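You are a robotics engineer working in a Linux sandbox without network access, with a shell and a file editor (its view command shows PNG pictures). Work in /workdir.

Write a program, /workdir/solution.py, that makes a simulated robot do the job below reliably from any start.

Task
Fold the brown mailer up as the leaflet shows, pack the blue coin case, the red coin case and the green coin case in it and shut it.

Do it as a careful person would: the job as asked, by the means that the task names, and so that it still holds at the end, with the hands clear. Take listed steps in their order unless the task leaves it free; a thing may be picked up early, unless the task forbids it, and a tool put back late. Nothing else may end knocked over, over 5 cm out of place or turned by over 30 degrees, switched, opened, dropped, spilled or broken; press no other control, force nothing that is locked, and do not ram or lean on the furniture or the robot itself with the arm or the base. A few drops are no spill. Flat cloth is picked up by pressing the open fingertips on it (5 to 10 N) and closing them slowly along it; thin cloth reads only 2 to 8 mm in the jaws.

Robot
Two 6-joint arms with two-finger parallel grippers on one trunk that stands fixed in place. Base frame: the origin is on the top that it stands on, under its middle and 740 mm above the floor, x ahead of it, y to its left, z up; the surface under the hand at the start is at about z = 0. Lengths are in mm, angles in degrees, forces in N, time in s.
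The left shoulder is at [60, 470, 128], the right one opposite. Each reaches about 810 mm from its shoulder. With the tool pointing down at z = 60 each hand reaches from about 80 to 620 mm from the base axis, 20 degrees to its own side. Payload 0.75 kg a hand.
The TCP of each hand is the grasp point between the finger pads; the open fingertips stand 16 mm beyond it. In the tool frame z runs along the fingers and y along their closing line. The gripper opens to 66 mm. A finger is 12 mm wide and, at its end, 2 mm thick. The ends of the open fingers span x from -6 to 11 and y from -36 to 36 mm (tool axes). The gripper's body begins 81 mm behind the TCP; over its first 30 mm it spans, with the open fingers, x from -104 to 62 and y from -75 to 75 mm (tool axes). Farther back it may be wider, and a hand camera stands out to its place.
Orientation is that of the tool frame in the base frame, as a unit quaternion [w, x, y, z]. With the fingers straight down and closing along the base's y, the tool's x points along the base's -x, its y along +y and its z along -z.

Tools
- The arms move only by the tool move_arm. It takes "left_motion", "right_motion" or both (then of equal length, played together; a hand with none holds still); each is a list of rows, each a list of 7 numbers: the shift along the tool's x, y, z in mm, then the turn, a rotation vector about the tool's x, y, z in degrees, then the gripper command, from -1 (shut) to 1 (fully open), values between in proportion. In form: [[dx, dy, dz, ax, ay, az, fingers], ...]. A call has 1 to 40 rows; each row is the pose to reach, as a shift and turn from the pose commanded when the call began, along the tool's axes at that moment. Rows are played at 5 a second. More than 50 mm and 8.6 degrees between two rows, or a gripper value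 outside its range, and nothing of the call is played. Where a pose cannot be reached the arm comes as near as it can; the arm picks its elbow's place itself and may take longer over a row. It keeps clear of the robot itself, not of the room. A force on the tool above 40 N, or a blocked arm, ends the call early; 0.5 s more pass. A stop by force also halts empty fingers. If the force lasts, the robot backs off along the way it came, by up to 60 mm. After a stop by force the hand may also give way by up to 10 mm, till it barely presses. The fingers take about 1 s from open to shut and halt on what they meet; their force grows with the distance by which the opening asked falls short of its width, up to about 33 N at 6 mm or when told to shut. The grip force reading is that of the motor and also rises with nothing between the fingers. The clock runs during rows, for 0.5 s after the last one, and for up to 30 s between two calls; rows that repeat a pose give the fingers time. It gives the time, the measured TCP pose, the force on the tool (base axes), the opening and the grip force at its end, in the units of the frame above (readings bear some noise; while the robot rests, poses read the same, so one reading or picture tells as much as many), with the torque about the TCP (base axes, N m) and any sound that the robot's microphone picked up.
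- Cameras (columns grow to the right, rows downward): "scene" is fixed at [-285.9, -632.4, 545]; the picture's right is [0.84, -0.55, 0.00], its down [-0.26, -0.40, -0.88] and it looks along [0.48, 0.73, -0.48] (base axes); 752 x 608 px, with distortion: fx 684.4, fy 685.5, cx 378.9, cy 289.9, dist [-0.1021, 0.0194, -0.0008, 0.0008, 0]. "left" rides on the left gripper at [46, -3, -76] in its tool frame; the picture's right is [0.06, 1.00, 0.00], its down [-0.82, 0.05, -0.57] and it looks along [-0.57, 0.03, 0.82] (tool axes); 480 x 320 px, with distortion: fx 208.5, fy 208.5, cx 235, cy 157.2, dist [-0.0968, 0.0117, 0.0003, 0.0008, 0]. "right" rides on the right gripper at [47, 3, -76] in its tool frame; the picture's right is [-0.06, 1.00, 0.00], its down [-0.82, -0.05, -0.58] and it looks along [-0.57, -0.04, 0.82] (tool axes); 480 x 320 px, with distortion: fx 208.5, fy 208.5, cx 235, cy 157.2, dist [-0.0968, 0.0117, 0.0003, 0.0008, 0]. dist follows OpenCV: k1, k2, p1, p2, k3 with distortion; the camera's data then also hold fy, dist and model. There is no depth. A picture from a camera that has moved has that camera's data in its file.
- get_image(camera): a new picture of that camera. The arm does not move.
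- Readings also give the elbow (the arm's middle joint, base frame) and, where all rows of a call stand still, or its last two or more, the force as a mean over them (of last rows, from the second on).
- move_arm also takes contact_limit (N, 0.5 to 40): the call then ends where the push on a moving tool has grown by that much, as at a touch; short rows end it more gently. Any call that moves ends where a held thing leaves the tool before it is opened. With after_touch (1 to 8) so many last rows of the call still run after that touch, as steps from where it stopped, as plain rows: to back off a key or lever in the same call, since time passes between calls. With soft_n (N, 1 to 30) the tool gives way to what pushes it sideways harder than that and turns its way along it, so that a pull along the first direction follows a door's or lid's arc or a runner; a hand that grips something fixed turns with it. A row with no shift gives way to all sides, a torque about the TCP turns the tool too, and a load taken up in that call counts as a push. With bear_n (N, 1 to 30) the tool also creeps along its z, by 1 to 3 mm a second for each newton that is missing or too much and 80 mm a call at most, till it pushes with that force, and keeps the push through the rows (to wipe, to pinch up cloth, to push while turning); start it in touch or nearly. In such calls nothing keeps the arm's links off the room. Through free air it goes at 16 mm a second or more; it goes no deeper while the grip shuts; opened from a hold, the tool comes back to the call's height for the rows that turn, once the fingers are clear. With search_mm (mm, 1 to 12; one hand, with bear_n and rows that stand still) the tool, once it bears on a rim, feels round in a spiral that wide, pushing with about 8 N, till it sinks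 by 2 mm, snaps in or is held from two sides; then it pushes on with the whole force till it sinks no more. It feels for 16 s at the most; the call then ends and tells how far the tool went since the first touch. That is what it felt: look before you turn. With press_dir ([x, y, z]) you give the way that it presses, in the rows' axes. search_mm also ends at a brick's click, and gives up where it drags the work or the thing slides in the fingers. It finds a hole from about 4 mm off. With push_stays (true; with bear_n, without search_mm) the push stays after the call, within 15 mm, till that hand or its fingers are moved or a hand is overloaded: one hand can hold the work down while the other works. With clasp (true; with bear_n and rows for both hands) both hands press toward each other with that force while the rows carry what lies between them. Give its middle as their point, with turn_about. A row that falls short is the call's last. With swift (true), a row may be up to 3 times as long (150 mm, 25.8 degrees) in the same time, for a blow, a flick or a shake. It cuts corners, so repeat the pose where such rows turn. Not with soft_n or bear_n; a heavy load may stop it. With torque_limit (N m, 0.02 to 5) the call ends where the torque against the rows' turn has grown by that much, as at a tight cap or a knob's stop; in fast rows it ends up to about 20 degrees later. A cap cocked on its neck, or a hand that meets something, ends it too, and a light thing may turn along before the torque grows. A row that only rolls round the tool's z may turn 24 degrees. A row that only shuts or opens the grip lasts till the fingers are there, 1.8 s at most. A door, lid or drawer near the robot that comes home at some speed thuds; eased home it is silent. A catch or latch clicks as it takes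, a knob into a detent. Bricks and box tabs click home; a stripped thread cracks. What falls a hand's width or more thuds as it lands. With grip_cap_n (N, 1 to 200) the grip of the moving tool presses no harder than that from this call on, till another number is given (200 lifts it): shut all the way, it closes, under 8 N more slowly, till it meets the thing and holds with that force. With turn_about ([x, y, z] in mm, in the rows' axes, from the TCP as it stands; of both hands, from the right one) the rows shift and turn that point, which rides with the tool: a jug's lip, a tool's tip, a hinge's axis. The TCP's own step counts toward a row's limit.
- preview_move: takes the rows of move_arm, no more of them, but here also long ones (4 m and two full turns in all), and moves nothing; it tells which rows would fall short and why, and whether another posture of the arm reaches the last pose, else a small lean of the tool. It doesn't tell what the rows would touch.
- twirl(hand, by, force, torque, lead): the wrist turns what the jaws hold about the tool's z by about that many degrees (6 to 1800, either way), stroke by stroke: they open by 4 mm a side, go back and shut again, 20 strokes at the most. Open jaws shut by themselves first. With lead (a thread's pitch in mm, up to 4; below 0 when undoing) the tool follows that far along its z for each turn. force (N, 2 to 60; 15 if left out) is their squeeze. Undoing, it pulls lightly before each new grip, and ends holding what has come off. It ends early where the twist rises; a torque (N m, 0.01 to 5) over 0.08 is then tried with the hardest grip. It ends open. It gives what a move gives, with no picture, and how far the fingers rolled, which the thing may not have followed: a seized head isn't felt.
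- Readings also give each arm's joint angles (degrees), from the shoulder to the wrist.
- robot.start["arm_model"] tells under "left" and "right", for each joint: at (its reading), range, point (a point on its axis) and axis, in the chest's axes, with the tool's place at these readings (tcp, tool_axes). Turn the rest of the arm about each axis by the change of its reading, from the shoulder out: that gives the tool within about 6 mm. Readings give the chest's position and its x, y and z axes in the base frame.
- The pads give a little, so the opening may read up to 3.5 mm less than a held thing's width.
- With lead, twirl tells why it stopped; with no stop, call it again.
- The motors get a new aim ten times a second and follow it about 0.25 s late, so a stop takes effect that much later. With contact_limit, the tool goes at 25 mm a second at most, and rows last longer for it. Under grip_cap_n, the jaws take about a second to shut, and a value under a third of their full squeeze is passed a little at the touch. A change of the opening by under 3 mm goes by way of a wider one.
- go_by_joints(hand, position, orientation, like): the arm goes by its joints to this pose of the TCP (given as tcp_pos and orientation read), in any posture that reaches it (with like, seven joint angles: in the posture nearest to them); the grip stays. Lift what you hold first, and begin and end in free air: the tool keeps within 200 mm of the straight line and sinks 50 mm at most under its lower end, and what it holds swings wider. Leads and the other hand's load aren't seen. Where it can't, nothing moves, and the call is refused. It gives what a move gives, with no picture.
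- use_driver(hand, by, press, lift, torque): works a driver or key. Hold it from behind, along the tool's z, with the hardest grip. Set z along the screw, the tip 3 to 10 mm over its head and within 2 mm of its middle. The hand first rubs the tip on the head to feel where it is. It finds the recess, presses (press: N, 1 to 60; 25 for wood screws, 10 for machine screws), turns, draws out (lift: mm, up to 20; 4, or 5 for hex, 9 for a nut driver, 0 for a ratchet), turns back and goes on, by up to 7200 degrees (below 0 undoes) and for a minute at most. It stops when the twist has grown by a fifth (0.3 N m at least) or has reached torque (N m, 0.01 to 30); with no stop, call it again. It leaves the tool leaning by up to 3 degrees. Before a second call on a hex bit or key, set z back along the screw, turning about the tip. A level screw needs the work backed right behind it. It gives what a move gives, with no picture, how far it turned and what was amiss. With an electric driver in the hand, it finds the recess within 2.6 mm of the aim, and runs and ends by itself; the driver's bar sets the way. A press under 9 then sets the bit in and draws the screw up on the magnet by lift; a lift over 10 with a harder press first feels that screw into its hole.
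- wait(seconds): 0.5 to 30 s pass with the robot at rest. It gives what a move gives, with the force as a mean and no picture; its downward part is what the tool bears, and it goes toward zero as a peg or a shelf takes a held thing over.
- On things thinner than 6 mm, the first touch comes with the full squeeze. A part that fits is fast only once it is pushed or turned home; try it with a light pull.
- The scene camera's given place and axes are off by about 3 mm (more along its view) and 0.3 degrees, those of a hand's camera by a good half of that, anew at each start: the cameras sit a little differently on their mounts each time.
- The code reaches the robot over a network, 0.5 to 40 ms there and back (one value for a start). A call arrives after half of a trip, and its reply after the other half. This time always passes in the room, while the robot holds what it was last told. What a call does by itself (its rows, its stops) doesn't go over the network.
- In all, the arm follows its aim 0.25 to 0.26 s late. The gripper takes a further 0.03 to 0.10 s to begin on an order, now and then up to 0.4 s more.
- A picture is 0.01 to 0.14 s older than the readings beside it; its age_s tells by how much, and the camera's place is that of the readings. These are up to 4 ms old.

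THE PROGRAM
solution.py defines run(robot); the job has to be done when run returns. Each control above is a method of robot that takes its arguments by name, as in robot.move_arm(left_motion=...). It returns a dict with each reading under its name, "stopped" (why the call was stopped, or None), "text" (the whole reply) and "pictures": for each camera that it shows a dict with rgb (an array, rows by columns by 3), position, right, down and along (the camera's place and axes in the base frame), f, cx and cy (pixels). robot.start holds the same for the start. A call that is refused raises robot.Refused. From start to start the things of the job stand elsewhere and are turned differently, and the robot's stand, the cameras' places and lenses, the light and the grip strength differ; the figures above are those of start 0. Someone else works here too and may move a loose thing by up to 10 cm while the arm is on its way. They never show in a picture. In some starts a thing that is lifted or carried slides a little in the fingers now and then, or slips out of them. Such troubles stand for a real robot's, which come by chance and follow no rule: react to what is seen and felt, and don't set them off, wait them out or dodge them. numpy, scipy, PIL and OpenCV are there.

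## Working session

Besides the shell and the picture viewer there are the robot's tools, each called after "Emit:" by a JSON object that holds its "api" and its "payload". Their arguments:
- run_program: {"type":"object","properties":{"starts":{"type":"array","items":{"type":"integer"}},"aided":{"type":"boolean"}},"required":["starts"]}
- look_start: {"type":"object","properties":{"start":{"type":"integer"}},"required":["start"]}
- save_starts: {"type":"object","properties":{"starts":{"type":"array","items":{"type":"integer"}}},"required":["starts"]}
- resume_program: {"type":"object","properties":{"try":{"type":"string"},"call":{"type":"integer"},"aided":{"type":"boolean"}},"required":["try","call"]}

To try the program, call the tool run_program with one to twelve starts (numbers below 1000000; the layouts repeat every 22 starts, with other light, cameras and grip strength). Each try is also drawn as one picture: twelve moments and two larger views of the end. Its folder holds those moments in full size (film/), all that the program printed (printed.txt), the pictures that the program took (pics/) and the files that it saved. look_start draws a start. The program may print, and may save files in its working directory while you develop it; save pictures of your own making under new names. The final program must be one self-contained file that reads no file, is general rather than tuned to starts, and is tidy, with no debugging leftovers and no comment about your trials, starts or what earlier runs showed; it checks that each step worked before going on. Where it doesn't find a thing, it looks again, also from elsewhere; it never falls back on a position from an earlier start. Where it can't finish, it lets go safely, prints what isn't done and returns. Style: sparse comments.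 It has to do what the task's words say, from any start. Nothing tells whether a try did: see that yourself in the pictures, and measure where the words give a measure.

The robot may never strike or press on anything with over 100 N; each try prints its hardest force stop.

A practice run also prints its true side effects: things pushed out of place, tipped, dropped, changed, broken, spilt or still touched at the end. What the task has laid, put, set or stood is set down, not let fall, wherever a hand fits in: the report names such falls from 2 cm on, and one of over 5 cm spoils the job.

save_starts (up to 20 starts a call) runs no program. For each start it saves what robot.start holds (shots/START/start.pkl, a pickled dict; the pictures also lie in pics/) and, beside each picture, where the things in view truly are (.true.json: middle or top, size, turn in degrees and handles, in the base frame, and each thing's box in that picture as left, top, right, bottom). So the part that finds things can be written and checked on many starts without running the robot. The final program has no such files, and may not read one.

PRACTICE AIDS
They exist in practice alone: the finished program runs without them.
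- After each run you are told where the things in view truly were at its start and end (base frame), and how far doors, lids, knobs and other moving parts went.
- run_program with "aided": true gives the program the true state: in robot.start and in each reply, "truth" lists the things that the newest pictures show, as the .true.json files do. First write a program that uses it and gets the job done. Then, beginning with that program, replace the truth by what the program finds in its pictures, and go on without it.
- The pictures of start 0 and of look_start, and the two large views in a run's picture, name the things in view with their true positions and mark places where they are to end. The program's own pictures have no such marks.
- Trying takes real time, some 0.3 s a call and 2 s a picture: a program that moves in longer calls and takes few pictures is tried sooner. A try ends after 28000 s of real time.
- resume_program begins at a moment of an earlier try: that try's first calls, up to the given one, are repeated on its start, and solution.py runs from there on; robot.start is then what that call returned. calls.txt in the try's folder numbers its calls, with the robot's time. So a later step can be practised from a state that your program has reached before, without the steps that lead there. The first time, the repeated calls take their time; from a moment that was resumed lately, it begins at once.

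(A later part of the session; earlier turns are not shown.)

```bash
cd /workdir && ls && wc -l src/*.py && cat src/job.py
```

```text
__pycache__
all.sh
an1.py
an10.py
an2.py
an3.py
an4.py
an5.py
an6.py
an7.py
an8.py
an9.py
d1.py
d10.py
d11.py
d12.py
d13.py
d14.py
d15.py
d2.py
d3.py
d4.py
d5.py
d6.py
d7.py
d8.py
d9.py
data.py
des1.py
des2.py
des3.py
dump.py
ed.py
fake.py
fitsag.py
fitsag2.py
fitsag3.py
fitsag4.py
geo.py
geo1.py
last
last.sh
mk.py
mk.sh
mont.py
opt.py
pics
pv.py
runs
s1.py
s2.py
s3.py
s4.py
s5.py
s6.py
s7.py
s8.py
sheet.py
shots
sol_aided_v1.py
solution.py
src
src_v1
src_v2
start0
t1.py
t2.py
t3.py
t4.py
t5.py
t6.py
t7.py
te.py
tv.py
v
zoom.py
   182 src/arm.py
   167 src/arm_old.py
    46 src/box.py
    34 src/cam.py
    89 src/dev.py
    42 src/e1.py
    32 src/e2.py
    19 src/e3.py
    29 src/e4.py
    36 src/e5.py
    15 src/e6.py
    33 src/e7.py
    19 src/e8.py
   289 src/eye.py
    68 src/find.py
   625 src/job.py
   195 src/job_pry.py
    76 src/kin.py
     6 src/par.py
    13 src/paths.py
  2015 total

def knots(x, table):
    table = np.array(table, float)
    return [np.interp(x, table[:, 0], column) for column in table[:, 1:].T]

def span(a, b, step): return np.linspace(a, b, int(np.ceil(abs(b - a) / step)) + 1)

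def spot(x, y, z, cam, lu, lv, gap=66): return np.array([x, y, z, cam, lu, lv, gap, 0, 0, 0], float)

def raised(x, by): return np.r_[x[:2], x[2] + by, x[3:]]

def backed(x, by): return np.r_[x[:3] - held(*x[3:6])[:, 2] * by, x[3:]]

def opened(x, gap): return np.r_[x[:6], gap, x[7:]]

def loaded(x, force): return np.r_[x[:7], force]

def reaching(arm, x, slack=22):
    """Leans a pose toward the arm's shoulder as far as its reach requires."""
    x, home = x.copy(), SHOULDER[arm.hand]
    way = (home - x[:3])[:2] / np.linalg.norm((home - x[:3])[:2])
    while np.linalg.norm(backed(x, HAND + 16)[:3] - home) > UPPER + FORE - slack and np.hypot(*x[4:6]) < 50:
        x[4:6] += way
    return x

def by_finger(x, way):
    """Moves a pose so that the inner edge of the finger that lies toward this way comes to its point."""
    y = held(*x[3:6])[:, 1]
    return np.r_[x[:3] - y * np.sign(y @ way) * x[6] / 2, x[3:]]

def squared(x, way):
    """Rolls a pose until its closing line lies square to this way."""
    R = held(*x[3:6])
    return x + np.eye(len(x))[3] * np.degrees(np.arctan(-(R[:, 1] @ way) / (R[:, 0] @ way)))

def title(name): return name if isinstance(name, str) else ('left ' if name[1] > 0 else 'right ') + name[0]

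class Job:
    def __init__(self, robot):
        self.robot, self.rig, self.tracker = robot, Rig(robot), Tracker()
        self.left, self.right = self.rig.left, self.rig.right

    @property
    def place(self): return self.tracker.x[PLACE]

    @property
    def angles(self): return self.tracker.angles(self.tracker.x)

    def shoot(self, name): return Shot(name, self.robot.get_image(camera=name)['pictures'][name], self.rig.last)

    def expect(self, spread, angles):
        for name, value in angles.items(): self.tracker.expect(ANGLE[name], value, spread)

    def loosen(self, moved):
        T = self.tracker
        T.doubt(PLACE, [moved, moved, moved / 2])
        T.expect(LEVEL, 0, [.7, .5, .5])
        for index in ANGLE.values(): T.doubt(index, .3 if abs(T.x[index]) < 3 else 1.2)
        for hand in HANDS: T.expect(PLAY[hand], 0, PLAY_SPREAD)

    def calibrate(self):
        for arm in self.left, self.right: arm.calibrate(self.tracker.x[ZERO[arm.hand]])

    def look(self, *arms, moved=1.5, guesses=([],)):
        """Updates the box's state from these hands' cameras, and from all cameras where they do not show it."""
        T = self.tracker
        self.loosen(moved)
        shots = [self.shoot(arm.hand) for arm in arms]
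        found = T.accept(T.best(shots, guesses))
        if not found:
            self.robot.say('      weak', T.quality)  # dev
            shots += [self.shoot(name) for name in (*HANDS, 'scene') if all(shot.name != name for shot in shots)]
            found = any(T.accept(T.best([shot], guesses)) for shot in shots[len(arms):]) or T.locate(shots, 110, 30)
        self.calibrate()
        self.log(found)  # dev
        return shots[0]

    def measure(self, name, typical, *arms, moved=1.5):
        """The angle of a crease that has just been folded."""
        guesses = (typical, 6), (typical / 2, typical / 7), (0, 6)
        self.expect(6, {name: typical})
        self.look(*arms, moved=moved, guesses=[[(ANGLE[name], *guess)] for guess in guesses])
        return self.angles[name]

    def need(self, name, least, typical, *arms):
        if self.measure(name, typical, *arms) < least: raise Stuck(f'the {title(name)} crease did not fold')

    def fold_till(self, action, name, least, typical, *arms):
        for _ in range(3):
            action()
            if self.measure(name, typical, *arms) >= least: return
        raise Stuck(f'the {title(name)} crease did not fold')

    def at(self, u, v, z, cam, lu=0, lv=0, gap=0, side=1, place=None):
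        """A pose given in the box's frame; on side -1 it is mirrored to the box's right."""
        x, y, yaw = self.place if place is None else place
        B = rz(yaw)
        return np.r_[B @ [u, side * v, z] + [x, y, 0], side * cam + yaw, B[:2, :2] @ [lu, side * lv], gap, 0, 0, 0]

    def way(self, u, v, z=0): return rz(self.place[2]) @ [u, v, z]

    def on(self, name, point, angles):
        """Where a point of a panel, given on the flat blank, is at these angles."""
        R, t = fold({**self.angles, **angles})[name]
        return R @ point + t

    def rest(self, seconds): self.rig.last = self.robot.wait(seconds=seconds)

    def hold(self, arm, pose, *via, force=20.):
        arm.travel(*via, raised(pose, 5))
        arm.press(pose[2], force)

    def push_down(self, arm, pose, *via, force=20.):
        """Holds a panel that springs up from the table."""
        arm.travel(*via, raised(pose, 22))
        arm.follow([pose], step=6)
        arm.bear(pose[2], force)

    def let_go(self, arm): arm.follow([arm.unload()], step=6)

    def pinch(self, arm, pose, least, most):
        arm.follow([opened(pose, 0)] * 2)
        if not least < arm.gap < most: raise Stuck(f'the {arm.hand} hand did not get hold')

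    def station(self, inward, y, yaw): return np.array([self.table_edge + inward, y, yaw])

    def carry(self, arm, goal, force=10, bow=0):
        """Carries the box that this hand has pinched to another place, and holds it down there."""
        start, goal, hand = self.place, self.station(*goal), arm.aim.copy()
        def carried(t):
            place = start + (goal - start) * t + [0, bow * np.sin(np.pi * t), 0]
            B = rz(place[2] - start[2])[:2, :2]
            return np.r_[place[:2] + B @ (hand[:2] - start[:2]), hand[2] + 2, hand[3] + place[2] - start[2], B @ hand[4:6], 0, 0, 0, 0]
        arm.follow([carried(t) for t in np.linspace(0, 1, 9)], step=10, turn=4)
        arm.follow([loaded(raised(arm.aim, -2), [0, 0, -force])])
        self.tracker.x[PLACE] = goal
        self.tracker.doubt(PLACE, [2.5, 2.5, 1])

    def survey(self):
        """Finds the blank, the cloth beside it and the table's edge; the views of the blank also calibrate the arms."""
        L, R, T = self.left, self.right, self.tracker
        R.swing(spot(200, -190, 230, 0, -18, -5))
        views = spot(90, 240, 250, 90, 0, -20), spot(130, 220, 260, 30, -18, 0), spot(150, 100, 260, 90, 0, -5)
        L.swing(views[0])
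        for view in views:
            L.travel(view)
            self.loosen(0)
            T.x[PLACE] = *view[:2] - [0, 40], 0
            shots = [self.shoot('left')]
            if T.locate(shots, 130, 60): break
        else:
            raise Stuck('the mailer was not found')
        self.log(True)  # dev
        L.travel(spot(120, 200, 220, 165, 12, 0))
        self.cloth = self.cloth_at_tuck(self.look(L, moved=.5))
        L.travel(spot(110, 220, 240, 90, 0, 0), spot(130, 200, 200, 10, -18, 5))
        shots.append(self.look(L, moved=.5))
        L.travel(spot(230, 330, 260, 60, 0, 0))
        R.travel(spot(230, -60, 200, 10, -10, -15), spot(200, 110, 170, 10, -12, -28))
        shots.append(self.look(R, moved=.5))
        R.travel(spot(220, 60, 190, -60, 0, -20), spot(170, 110, 170, -160, 20, -25))
        self.look(R, moved=.5)
        self.table_edge = table_edge(T, shots)
        self.robot.say('      edge', self.table_edge, 'cloth', self.cloth, T.x[ZERO['left']], T.x[ZERO['right']])  # dev

    def cloth_at_tuck(self, shot):
        """Where along the tuck's edge the cloth touches it, or None."""
        rim = np.array([(255, -84), (272, -77), *[(279, v) for v in range(-60, 61, 10)], (272, 77), (255, 84)])
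        cam = self.tracker.placed(shot)
        red = sample(cam, coloured(cam.rgb, 'red'), np.array([[self.at(u, v, 2, 0)[:3] for u, v in rim]]))[0] > .5
        return np.clip(rim[red, 1].mean(), -45, 45) if red.any() else None

    def free_of_cloth(self):
        """Holds the cloth down and draws the blank away from it."""
        L, R = self.left, self.right
        if self.cloth is not None:
            cloth = self.at(286, min(self.cloth, max(-75, 240 - self.at(286, 0, 0, 0)[1])), 2, 180, -3, 0, 66)
            grip = reaching(R, spot(self.place[0] + 85, min(self.place[1] - 15, 210), CARD, -95, -8, -15, 0))
            R.travel(backed(grip, 110) - spot(40, 90, 0, 0, 0, 0, 0))
            self.hold(L, cloth, raised(cloth, 130), raised(cloth, 35), force=8)
            self.hold(R, grip, backed(grip, 60), force=26)
            for _ in range(4):
                if self.place[0] < self.table_edge + 95: break
                move = np.array([self.table_edge + 75 - self.place[0], np.clip(195 - self.place[1], 0, 25)])
                R.follow([reaching(R, np.r_[R.moved(*move)[:4], 5, R.aim[5:]])], step=19)
                self.tracker.x[:2] += .85 * move
                self.look(R, moved=12)
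            L.follow([L.moved(dx=45)], step=12)
            self.let_go(L)
            self.let_go(R)
            L.travel(L.moved(dz=90))
        R.travel(backed(R.aim, 50), spot(240, -110, 150, -150, 5, -25))

    def lay_out(self):
        """Slides the blank till its front wall juts over the table's edge."""
        L = self.left
        def off():
            self.hook = 27 * np.sign(self.place[2] - 8)
            return np.array([self.table_edge - 26 - self.at(-112, self.hook, 0, 0)[0], 205 + max(self.place[2], 0) - self.place[1]])
        L.travel(self.at(130, 0, 150, 70, -15, 0, 66), self.at(20, 10, 90, 0, -8, 8, 66))
        self.look(L, moved=3)
        if (np.abs(off()) < [6, 10]).all(): return
        self.hold(L, self.at(20, 10, CARD, 0, -8, 8, 0), force=24)
        for _ in range(6):
            move = off()
            if (np.abs(move) < [5, 10]).all(): break
            L.follow([L.moved(*(move * 1.1 + 3 * move / np.linalg.norm(move)))], step=16)
            self.tracker.x[:2] += move
            self.look(L, moved=3 + .08 * np.linalg.norm(move))
        else:
            raise Stuck('the blank did not slide to the edge of the table')
        self.let_go(L)

    def edge_poses(self, pose):
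        """pose makes a hand's pose from the way out of a crease, the height, the outward lean and the opening.
        Gives the way out, and the pose that puts the outer finger's tip at a distance and angle from the crease."""
        out = pose(201, 0, 0, 0)[:3] - pose(200, 0, 0, 0)[:3]
        def arc(r, angle, lean, gap):
            c, s = cs(angle)
            return by_finger(pose(r * c + 1.2 * s, 1.5 + r * s - 1.2 * c, lean, gap), out)
        return out, arc

    def front_wall(self):
        L, R = self.left, self.right
        hold = (-170 - self.place[2], *(rz(-self.place[2])[:2, :2] @ [25, -33]))
        def pose(a, z, lean, gap): return self.at(-55.5 - a, self.hook, z, 90, -lean, 0, gap)
        out, arc = self.edge_poses(pose)
        def below(inward): return by_finger(pose(56.5 - inward, -14, 50, 50), out)
        def behind(angle): return arc(43.5, angle, *knots(angle, [(16, 42, 50), (30, 36, 50), (70, 30, 34), (90, 30, 26)]))
        L.travel(self.at(-40, -10, 60, 45, -20, 0, 50), raised(below(-16), 45))
        base = self.at(22, -32, CARD, *hold)
        self.hold(R, base, backed(base, 150), backed(base, 45))
        self.look(R, L, moved=3)
        L.follow([below(-16), below(12), arc(43.5, 0, 50, 50), behind(16)], step=9)
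        self.note('begun', L)  # dev
        L.follow([behind(a) for a in span(16, 148, 6)], step=7)
        self.rest(6)
        self.note('held', L)  # dev
        L.follow([behind(a) for a in span(148, 81, 8)], step=10)
        L.travel(self.at(-70, -10, 85, 90, -15, 0, 34))
        self.expect(3, {('front ear', 1): -3, ('front ear', -1): -3})
        self.need('front', 65, 83, L, R)

    def to_station(self):
        L, R = self.left, self.right
        self.let_go(R)
        R.travel(backed(R.aim, 50), spot(215, 20, 90, -150, 10, -32, 0))
        grip = self.at(-57, 45, 30, 90, 0, 0, 34)
        L.travel(raised(grip, 42))
        L.follow([grip], step=14)
        self.pinch(L, grip, .7, 5)
        self.expect(2, {'front': 89})
        self.carry(L, (122, 197, 21), 0, 22)
        self.look(L)

    def crease_back(self):
        """Rocks the base up about the back crease, which leaves the lid standing off the table."""
        L, R = self.left, self.right
        hold = (-160, 8, -41)
        self.hold(R, self.at(84, -58, CARD, *hold), self.at(90, -95, 45, *hold))
        hand, crease = L.aim.copy(), self.at(55.5, 0, 0, 0)[:3]
        def tilted(a): return np.r_[crease + rot(self.way(0, 1), a) @ (hand[:3] - crease), hand[3], hand[4:6] + self.way(.6 * a, 0)[:2], hand[6:]]
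        L.follow([tilted(a) for a in span(0, 30, 4)], step=12)
        self.note('top', R)  # dev
        L.follow([tilted(a) for a in span(30, 8, 4)], step=14)
        self.let_go(R)
        R.travel(self.at(40, -165, 60, *hold))
        L.follow([tilted(a) for a in span(8, 0, 4)], step=14)
        L.follow([opened(L.aim, 25)])
        L.travel(raised(L.aim, 55))

    def back_wall(self):
        L, R = self.left, self.right
        hold = (-180, 8, -36)
        def pose(a, z, lean, gap): return self.at(55.5 + a, np.interp(a, [-150, 100], [0, -35]), z, 90, lean, np.interp(a, [-100, 200], [18, -6]), gap)
        _, arc = self.edge_poses(pose)
        def behind(a, r=None):
            reach, lean, gap = knots(a, [(30, 200, 38, 50), (70, 200, 30, 34), (90, 200, 25, 26), (150, 203, -10, 26)])
            return arc(r or reach, a, lean, gap)
        L.travel(self.at(110, 20, 135, 90, 0, 0, 30), arc(230, 20, 25, 50))
        self.push_down(R, self.at(-5, -150, CARD, *hold), self.at(10, -160, 55, *hold))
        self.expect(3, {'front': 83, 'back': 7})
        self.look(L, R, moved=3)
        if self.angles['back'] + .7 * self.angles['lid'] < 4: raise Stuck('the lid did not rise off the table')
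        L.follow([behind(12, 230), behind(4, 228), behind(4, 203), behind(12)], step=9)
        self.note('under', L)  # dev
        L.follow([behind(a) for a in span(12, 45, 5)], step=14)
< truncated lines 386-435 >
... 88}), 0, 17 - .55 * angle, 3, gap, side)
        now = self.angles['back']
        arm.travel(reaching(arm, backed(pose(now, 36), 45)))
        arm.follow([pose(now, 36)], step=12)
        self.pinch(arm, arm.aim, .7, 5)
        arm.follow([loaded(pose(a, 0), [0, 0, -4]) for a in span(now, 91, 4)], step=5, turn=4)
        self.note('ear down', arm)  # dev
        arm.follow([pose(89, 30), pose(89, 30)])
        arm.travel(backed(arm.aim, 55))
        self.expect(4, {'back': 83})
        self.look(arm)

    def side_wall(self, arm, holder, side, u, lean, skew):
        outer, top, inner = ((name, side) for name in ('outer', 'top', 'inner'))
        def pose(turn, lv, gap, finger=1, r=38, force=0.):
            angles = dict(zip([('outer', 1), ('top', 1), ('inner', 1)],
                              knots(turn, [(0, 0, 0, 0), (90, 90, 0, 0), (160, 90, 55, 15), (200, 90, 80, 30), (270, 90, 90, 90)])))
            cam, lu = knots(turn, [(0, skew, -4), (90, .4 * skew, lean), (168, .4 * skew, lean - 8), (200, 0, lean - 8), (260, 0, lean)])
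            cam *= lv > 0
            x = by_finger(self.at(*self.on(('inner', 1), [u, 158.2 + r, 0], angles), cam, lu, lv, gap, side), finger * self.way(0, side))
            c, s = cs(turn)
            return loaded(x, force * self.way(0, -side * s * (finger > 0), c))
        def behind(turn):
            lv, gap, force = knots(turn, [(4, 45, 60, 0), (45, 36, 50, 1), (90, 30, 30, 1.5), (110, 30, 30, 2.5), (168, 32, 28, 3)])
            return pose(turn, lv, gap, force=force)
        def astride(turn):
            v = (pose(turn, 0, 0)[:3] - self.at(0, 0, 0, 0)[:3]) @ self.way(0, side)
            return pose(turn, 0, np.interp(turn, [185, 215, 245], [110, 102, 97]) - v, -1, force=3)
        arm.travel(raised(pose(0, 45, 60, r=70), 45))
        self.look(arm)
        down = holder.aim.copy()
        pivot, roll = self.at(0, -93, 0, 0, side=side)[:3], 5.5 * side
        holder.follow([np.r_[pivot + rot(self.way(1, 0), roll) @ (down[:3] - pivot) + [0, 0, 3], down[3], down[4:6] + self.way(0, -roll)[:2], 0, 0, 0, 0]], step=10, turn=2)
        arm.follow([raised(pose(0, 45, 60, r=70), 8)], step=12)
        self.note('lifted', arm)  # dev
        arm.follow([raised(pose(0, 45, 60), 8)], step=10)
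        holder.follow([down], step=10, turn=2)
        self.expect(3, {outer: 7, top: 4, inner: 3})
        self.look(arm, moved=2)
        arm.follow([behind(t) for t in span(6, 90, 6)], step=12)
        self.expect(3, {top: 7, inner: 6})
        self.need(outer, 60, 83, arm, holder)
        arm.follow([behind(t) for t in span(90, 168, 10)], step=8)
        self.note('rolled', arm)  # dev
        arm.follow([pose(168, 28, 0, force=3), pose(168, 0, 0, force=3), astride(170), astride(170)], step=8)
        self.note('astride', arm)  # dev
        arm.follow([astride(t) for t in span(170, 225, 8)], step=7)
        self.note('half down', arm)  # dev

    def click_home(self, arm, side, u, lean):
        """Squeezes the double wall and rocks the hand, which lifts the tabs over the floor and sinks them in their slots."""
        def pose(v, z, lv, gap, down=0):
            return loaded(by_finger(self.at(u, v, z, 0, lean, lv, gap, side), self.way(0, -side)), [0, 0, -down])
        def shut(lv, down): return opened(pose(84.9, 24, lv, 10 + .6 * max(-lv, 0), down), 0)
        arm.follow([pose(66, 28, -6, 38), pose(75, 24.5, -9, 29), pose(84.9, 24, -9, 15.5, 3)], step=5)
        heard = arm.follow([shut(-9, 6)] * 3)
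        self.note('squeezed', arm)  # dev
        for _ in range(3):
            heard += arm.follow([shut(3, 4)], turn=3)
            heard += arm.follow([shut(-12, 8)], turn=3)
            self.note('rocked', arm)  # dev
            if heard.count('click') > 1: break
        else:
            raise Stuck('the tabs did not click in')
        arm.follow([opened(arm.aim, 24)] * 2)
        arm.follow([self.at(u, 89.9, 26, 0, lean, 0, 34, side)])
        arm.travel(self.at(u - 12, 89.9, 80, 0, lean, 0, 34, side))
        self.expect(2, {('top', side): 80, ('inner', side): 100, ('back ear', side): 90, ('front ear', side): 90})
        self.need(('outer', side), 80, 90, arm)

    def take_side(self, arm, side, u=-13, lean=-21, z=28):
        """Pinches a finished side wall and holds the box down by it."""
        pose = self.at(u, 89.9, z, 0, lean, 0, 36, side)
        arm.travel(backed(pose, 52))
        arm.follow([pose], step=14)
        self.pinch(arm, pose, 5, 13)
        arm.follow([loaded(np.r_[arm.aim[:2], arm.pose[2], arm.aim[3:]], [0, 0, -10])])
        self.look(arm, moved=2)

    def let_wall_go(self, arm):
        arm.follow([loaded(arm.aim, [0, 0, 0]), loaded(opened(arm.aim, 34), [0, 0, 0])])
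        arm.travel(backed(arm.aim, 55))

    def right_hold(self):
        L, R = self.left, self.right
        R.travel(raised(R.aim, 40), spot(280, -20, 110, -150, 10, -32, 0))
        R.swing(self.at(60, 230, 110, 60, -5, 48, 0, -1, place=self.station(217, 193, 39)))
        L.travel(self.at(100, 30, 250, 90, 10, 0, 34), self.at(-10, 50, 250, 90, 0, 0, 34), self.at(-70, 60, 170, 90, -10, 10, 34))
        L.swing(self.at(-62, 60, 130, -90, -6, 25, 50))
        self.look(L, moved=3)
        def pose(u): return self.at(u, 54, 30, -90, -1.5, 29, 50)
        L.travel(raised(pose(-62.5), 50))
        L.follow([pose(-62.5)], step=14)
        self.pinch(L, pose(-56.5), .7, 5)
        self.expect(2, {'front': 87})
        self.carry(L, (217, 193, 39))

    def right_ears(self):
        L, R = self.left, self.right
        self.ear(R, 'back ear', -1, (60, 28, 2))
        R.travel(self.at(0, 175, 80, 40, -15, 35, 30, -1))
        self.carry(L, (211, 171, 49))
        self.look(R)
        self.right_back(R, -1)
        self.ear(R, 'front ear', -1, (55, 65, 75))

    def right_wall(self):
        self.side_wall(self.right, self.left, -1, -10, -12, 44)
        self.click_home(self.right, -1, -10, -12)

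    def left_hold(self):
        L, R = self.left, self.right
        self.let_wall_go(L)
        L.travel(self.at(-40, 130, 110, -45, -15, 30, 34), self.at(-10, 190, 100, 0, -10, 35, 0))
        self.take_side(R, -1)
        self.carry(R, (178, 154, 64))

    def left_ears(self):
        self.left.travel(self.at(40, 205, 80, 4, -8, 48, 0))
        self.ear(self.left, 'back ear', 1, (4, 4, 5))
        self.ear(self.left, 'front ear', 1, (5, 0, -5))

    def left_wall(self):
        self.side_wall(self.left, self.right, 1, -12, -10, 0)
        self.click_home(self.left, 1, -12, -10)

    def to_packing(self):
        L, R = self.left, self.right
        L.travel(self.at(-10, 130, 130, 0, -8, 0, 34), spot(40, 265, 250, 60, -5, -5, 34))
        self.carry(R, (213, 128, 61))
        self.let_wall_go(R)
        self.look(R, L)
        R.travel(spot(235, -40, 110, 20, -14, -5))

    def case_view(self, name):
        for hand in HANDS: self.tracker.expect(PLAY[hand], 0, PLAY_SPREAD)
        shot = self.shoot(name)
        return CaseView(shot, self.tracker.placed(shot))

    def seek_case(self, colour):
        R = self.right
        for view in spot(290, -130, 130, 10, 5, 0), spot(290, -260, 130, -10, 5, 0), spot(200, -200, 200, 0, -5, -5):
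            R.travel(view)
            place = find_case([self.case_view('right'), self.case_view('scene')], colour, 4)
            self.log_case(colour, place)  # dev
            if place is not None: return place
        raise Stuck(f'the {colour} coin case was not found')

    def case_grip(self, colour, place):
        x, y, yaw = place
        home = SHOULDER['right'][:2]
        azimuth = np.degrees(np.arctan2(y - home[1], x - home[0]))
        def room(pose):
            body = np.array([[a, b, c] for a, c in ((62, -90), (-110, -108), (-110, -160), (0, -96)) for b in np.linspace(-62, 62, 5)])
            at = (body @ held(*pose[3:6]).T + pose[:3])[:, :2]
            return min(np.hypot(*at.T).min() - 23, np.hypot(*(at - home).T).min() - 125, 45)
        options = []
        for turn in range(0, 360, 90 if colour == 'green' else 180):
            along = (yaw + turn - azimuth) % 360 - 360
            cam = azimuth + np.clip(along, -345, -15)
            pose = spot(x, y, 7, cam, *(-15 * cs(cam)))
            options.append((room(pose) - abs(cam - 60) / 30 - 2 * abs(cam - azimuth - along), pose))
        return max(options, key=lambda o: o[0])[1]

    def pack(self, colour, v, floor):
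        R = self.right
        def clear(cam, z, gap): return spot(225, -110, z, cam, *(-15 * cs(cam)), gap)
        for _ in range(4):
            place = self.seek_case(colour)
            grip = self.case_grip(colour, place)
            R.travel(*[clear(cam, 100, 66) for cam in span(R.aim[3], grip[3], 45)], raised(grip, 70))
            edges, tint, place = self.case_view('right').fit(colour, 4, place[:2], place[2:], 14)
            self.log_case(colour, place, edges, tint)  # dev
            if edges > .6 and tint > -.05:
                grip = self.case_grip(colour, place)
                R.follow([raised(grip, 25), grip], step=14)
                R.follow([opened(grip, 0)] * 2)
                self.note('holding ' + colour, R)  # dev
                if 40 < R.gap < 48: break
                R.follow([grip, grip, raised(grip, 70)], step=14)
            R.travel(*[clear(cam, 100, 66) for cam in span(grip[3], 10, 45)])
        else:
            raise Stuck(f'the {colour} coin case could not be picked up')
        turns = [clear(cam, 40, 0) for cam in span(grip[3], 35, 25)]
        R.follow([R.moved(dz=33)] + turns + [self.at(-35, -150, 45, -15, -15, 4, 0), self.at(-20, -130, 76, -10, -15, 3, 0), self.at(0, v, 76, 0, -15, 0, 0)], step=25, turn=8)
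        self.note('over box', R)  # dev
        down = self.at(2, v, floor + 3, 0, -15, 0, 0)
        R.follow([raised(down, 5)], step=14)
        R.follow([down], step=3)
        R.follow([R.moved(gap=54)] * 2)
        R.travel(raised(R.aim, 78 - floor), self.at(-15, -110, 100, -12, -15, 0, 66))
        self.look(R)

    def pack_blue(self): self.pack('blue', 27, CARD)
    def pack_red(self): self.pack('red', -27, CARD)
    def pack_green(self): self.pack('green', 0, CARD + CASE_HEIGHT)

    def to_lid(self):
        self.take_side(self.right, -1)
        self.carry(self.right, (291, 150, 3))

    def wing(self, arm, side):
        def pose(angle, r=40, off=None):
            lid, away, gap, lu, lv = knots(angle, [(0, 3, 5, 0, 15, 58), (45, 11, 4, 30, 8, 62), (90, 5, 1, 60, 0, 65), (125, 0, 0, 42, 0, 66), (160, 0, 0, 16, 0, 67), (168, 0, 0, 10, 0, 67)])
            tip = self.on(('wing', 1), [113.4 + 54, 82 + r, -(off or away)], {('wing', 1): angle, 'lid': self.angles['lid'] + lid})
            return by_finger(self.at(*tip, 90, lu, lv, gap, side), self.way(-1, 0))
        arm.travel(pose(0, 85, 16))
        self.look(arm)
        arm.follow([pose(0, 40, 16)] + [pose(a) for a in span(0, 90, 10)], step=10)
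        self.note('wing 90', arm)  # dev
        arm.follow([pose(a) for a in span(90, 168, 10)], step=8)
        self.rest(4)
        self.note('wing held', arm)  # dev
        arm.follow([pose(a) for a in span(168, 105, 5)] + [backed(pose(105), 16)], step=4)
        arm.travel(backed(arm.aim, 60))
        self.expect(3, {'lid': 7})
        self.need(('wing', side), 80, 94, arm)

    def left_wing(self):
        self.left.travel(self.at(-20, 140, 240, 75, 10, 5, 0), self.at(70, 175, 190, 90, 15, 40, 0))
        self.wing(self.left, 1)

    def right_wing(self):
        L, R = self.left, self.right
        L.travel(self.at(-10, 160, 150, 60, 0, 25, 36), self.at(-45, 110, 100, 10, -25, 0, 36))
        self.take_side(L, 1, -8, -36, 37)
        self.let_wall_go(R)
        R.travel(self.at(-20, 170, 120, 45, -5, 30, 0, -1), self.at(50, 190, 130, 90, 12, 48, 0, -1))
        self.wing(R, -1)

    def to_closing(self):
        """Sets the right hand behind the back wall, so that the box cannot slide or tip while the lid is worked."""
        L, R = self.left, self.right
        R.travel(self.at(70, 200, 130, 130, 25, 40, 50, -1))
        self.carry(L, (267, 127, -20))
        R.travel(self.at(130, -110, 90, -180, 45, -20, 50))
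        self.look(R)
        stop = squared(self.at(*self.on('back', [55.5 + 36, -14, -8], {}), -186, 47, -14, 50), self.way(1, 0))
        R.follow([stop + np.r_[self.way(25, 0, 8), np.zeros(7)], stop], step=12)
        self.note('backstop', R)  # dev
        self.let_wall_go(L)

    def tuck(self):
        L = self.left
        def pose(angle, gap, r=20):
            lid = np.interp(angle, [50, 100], [self.angles['lid'], 3])
            tip = self.on('tuck', [221.1 + r, 0, 1.5], {'tuck': angle, 'lid': lid})
            return self.at(*tip, 90, 90 - self.angles['back'] - lid - angle, 4, gap)
        L.travel(self.at(-70, 110, 170, 30, -25, 0, 40), self.at(-30, 40, 260, 90, -10, 4, 40), pose(0, 40, 75))
        self.look(L)
        L.follow([pose(0, 40)], step=12)
        self.pinch(L, L.aim, .7, 5)
        L.follow([pose(a, 0) for a in span(0, 100, 10)], turn=6)
        self.rest(2)
        self.note('tuck held', L)  # dev
        L.follow([pose(a, 0) for a in span(100, 60, 10)], turn=6)
        L.follow([pose(60, 40), pose(60, 40), pose(60, 40, 80)], step=14)
        self.need('tuck', 35, 54, L)

    def close(self):
        L = self.left
        def pose(k, off=1, gap=50):
            tuck, lid, lean = knots(k, [(0, 55, self.angles['lid'], 25), (1, 90, 25, 10), (2, 102, 50, -12), (3, 104, 70, -30), (4, 95, 82, -33)])
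            tip = self.on('tuck', [221.1 + 26, 0, -off], {'tuck': tuck, 'lid': lid})
            return by_finger(self.at(*tip, 90, lean, 4, gap), self.way(-1, 0))
        L.travel(self.at(-30, 0, 250, 90, -10, 4, 50), pose(0, 25))
        self.look(L)
        for k in range(4):
            L.follow([pose(k + t) for t in np.linspace(0, 1, 6)], step=7, turn=4)
            self.note('closing %d' % (k + 1), L)  # dev

    def press_lid(self):
        L, R = self.left, self.right
        def pose(total, lean, gap, force=0.):
            tip = self.on('lid', [113.4 + 67, 0, 0], {'lid': total - self.angles['back']})
            return loaded(by_finger(self.at(*tip, 90, lean, 4, gap), self.way(1, 0)), [0, 0, -force])
        L.follow([pose(166, -20, 52, 1)], step=4, turn=3)
        L.follow([pose(169, -16, 66, 2), pose(180, -12, 66, 6)], step=4, turn=3)
        self.note('pressed', L)  # dev
        self.rest(6)
        L.follow([raised(L.unload(), 10)], step=4)
        L.travel(raised(L.aim, 70))
        R.travel(backed(R.aim, 50))
        self.rest(5)
        self.expect(3, {'tuck': 90, ('wing', 1): 90, ('wing', -1): 90})
        self.need('lid', 80, 92, L, R)

    STEPS = ('survey', 'free_of_cloth', 'lay_out', 'front_wall', 'to_station', 'crease_back', 'back_wall', 'press_back', 'right_hold', 'right_ears', 'right_wall', 'left_hold', 'left_ears', 'left_wall',
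             'to_packing', 'pack_blue', 'pack_red', 'pack_green', 'to_lid', 'left_wing', 'right_wing', 'to_closing', 'tuck', 'close', 'press_lid')
```

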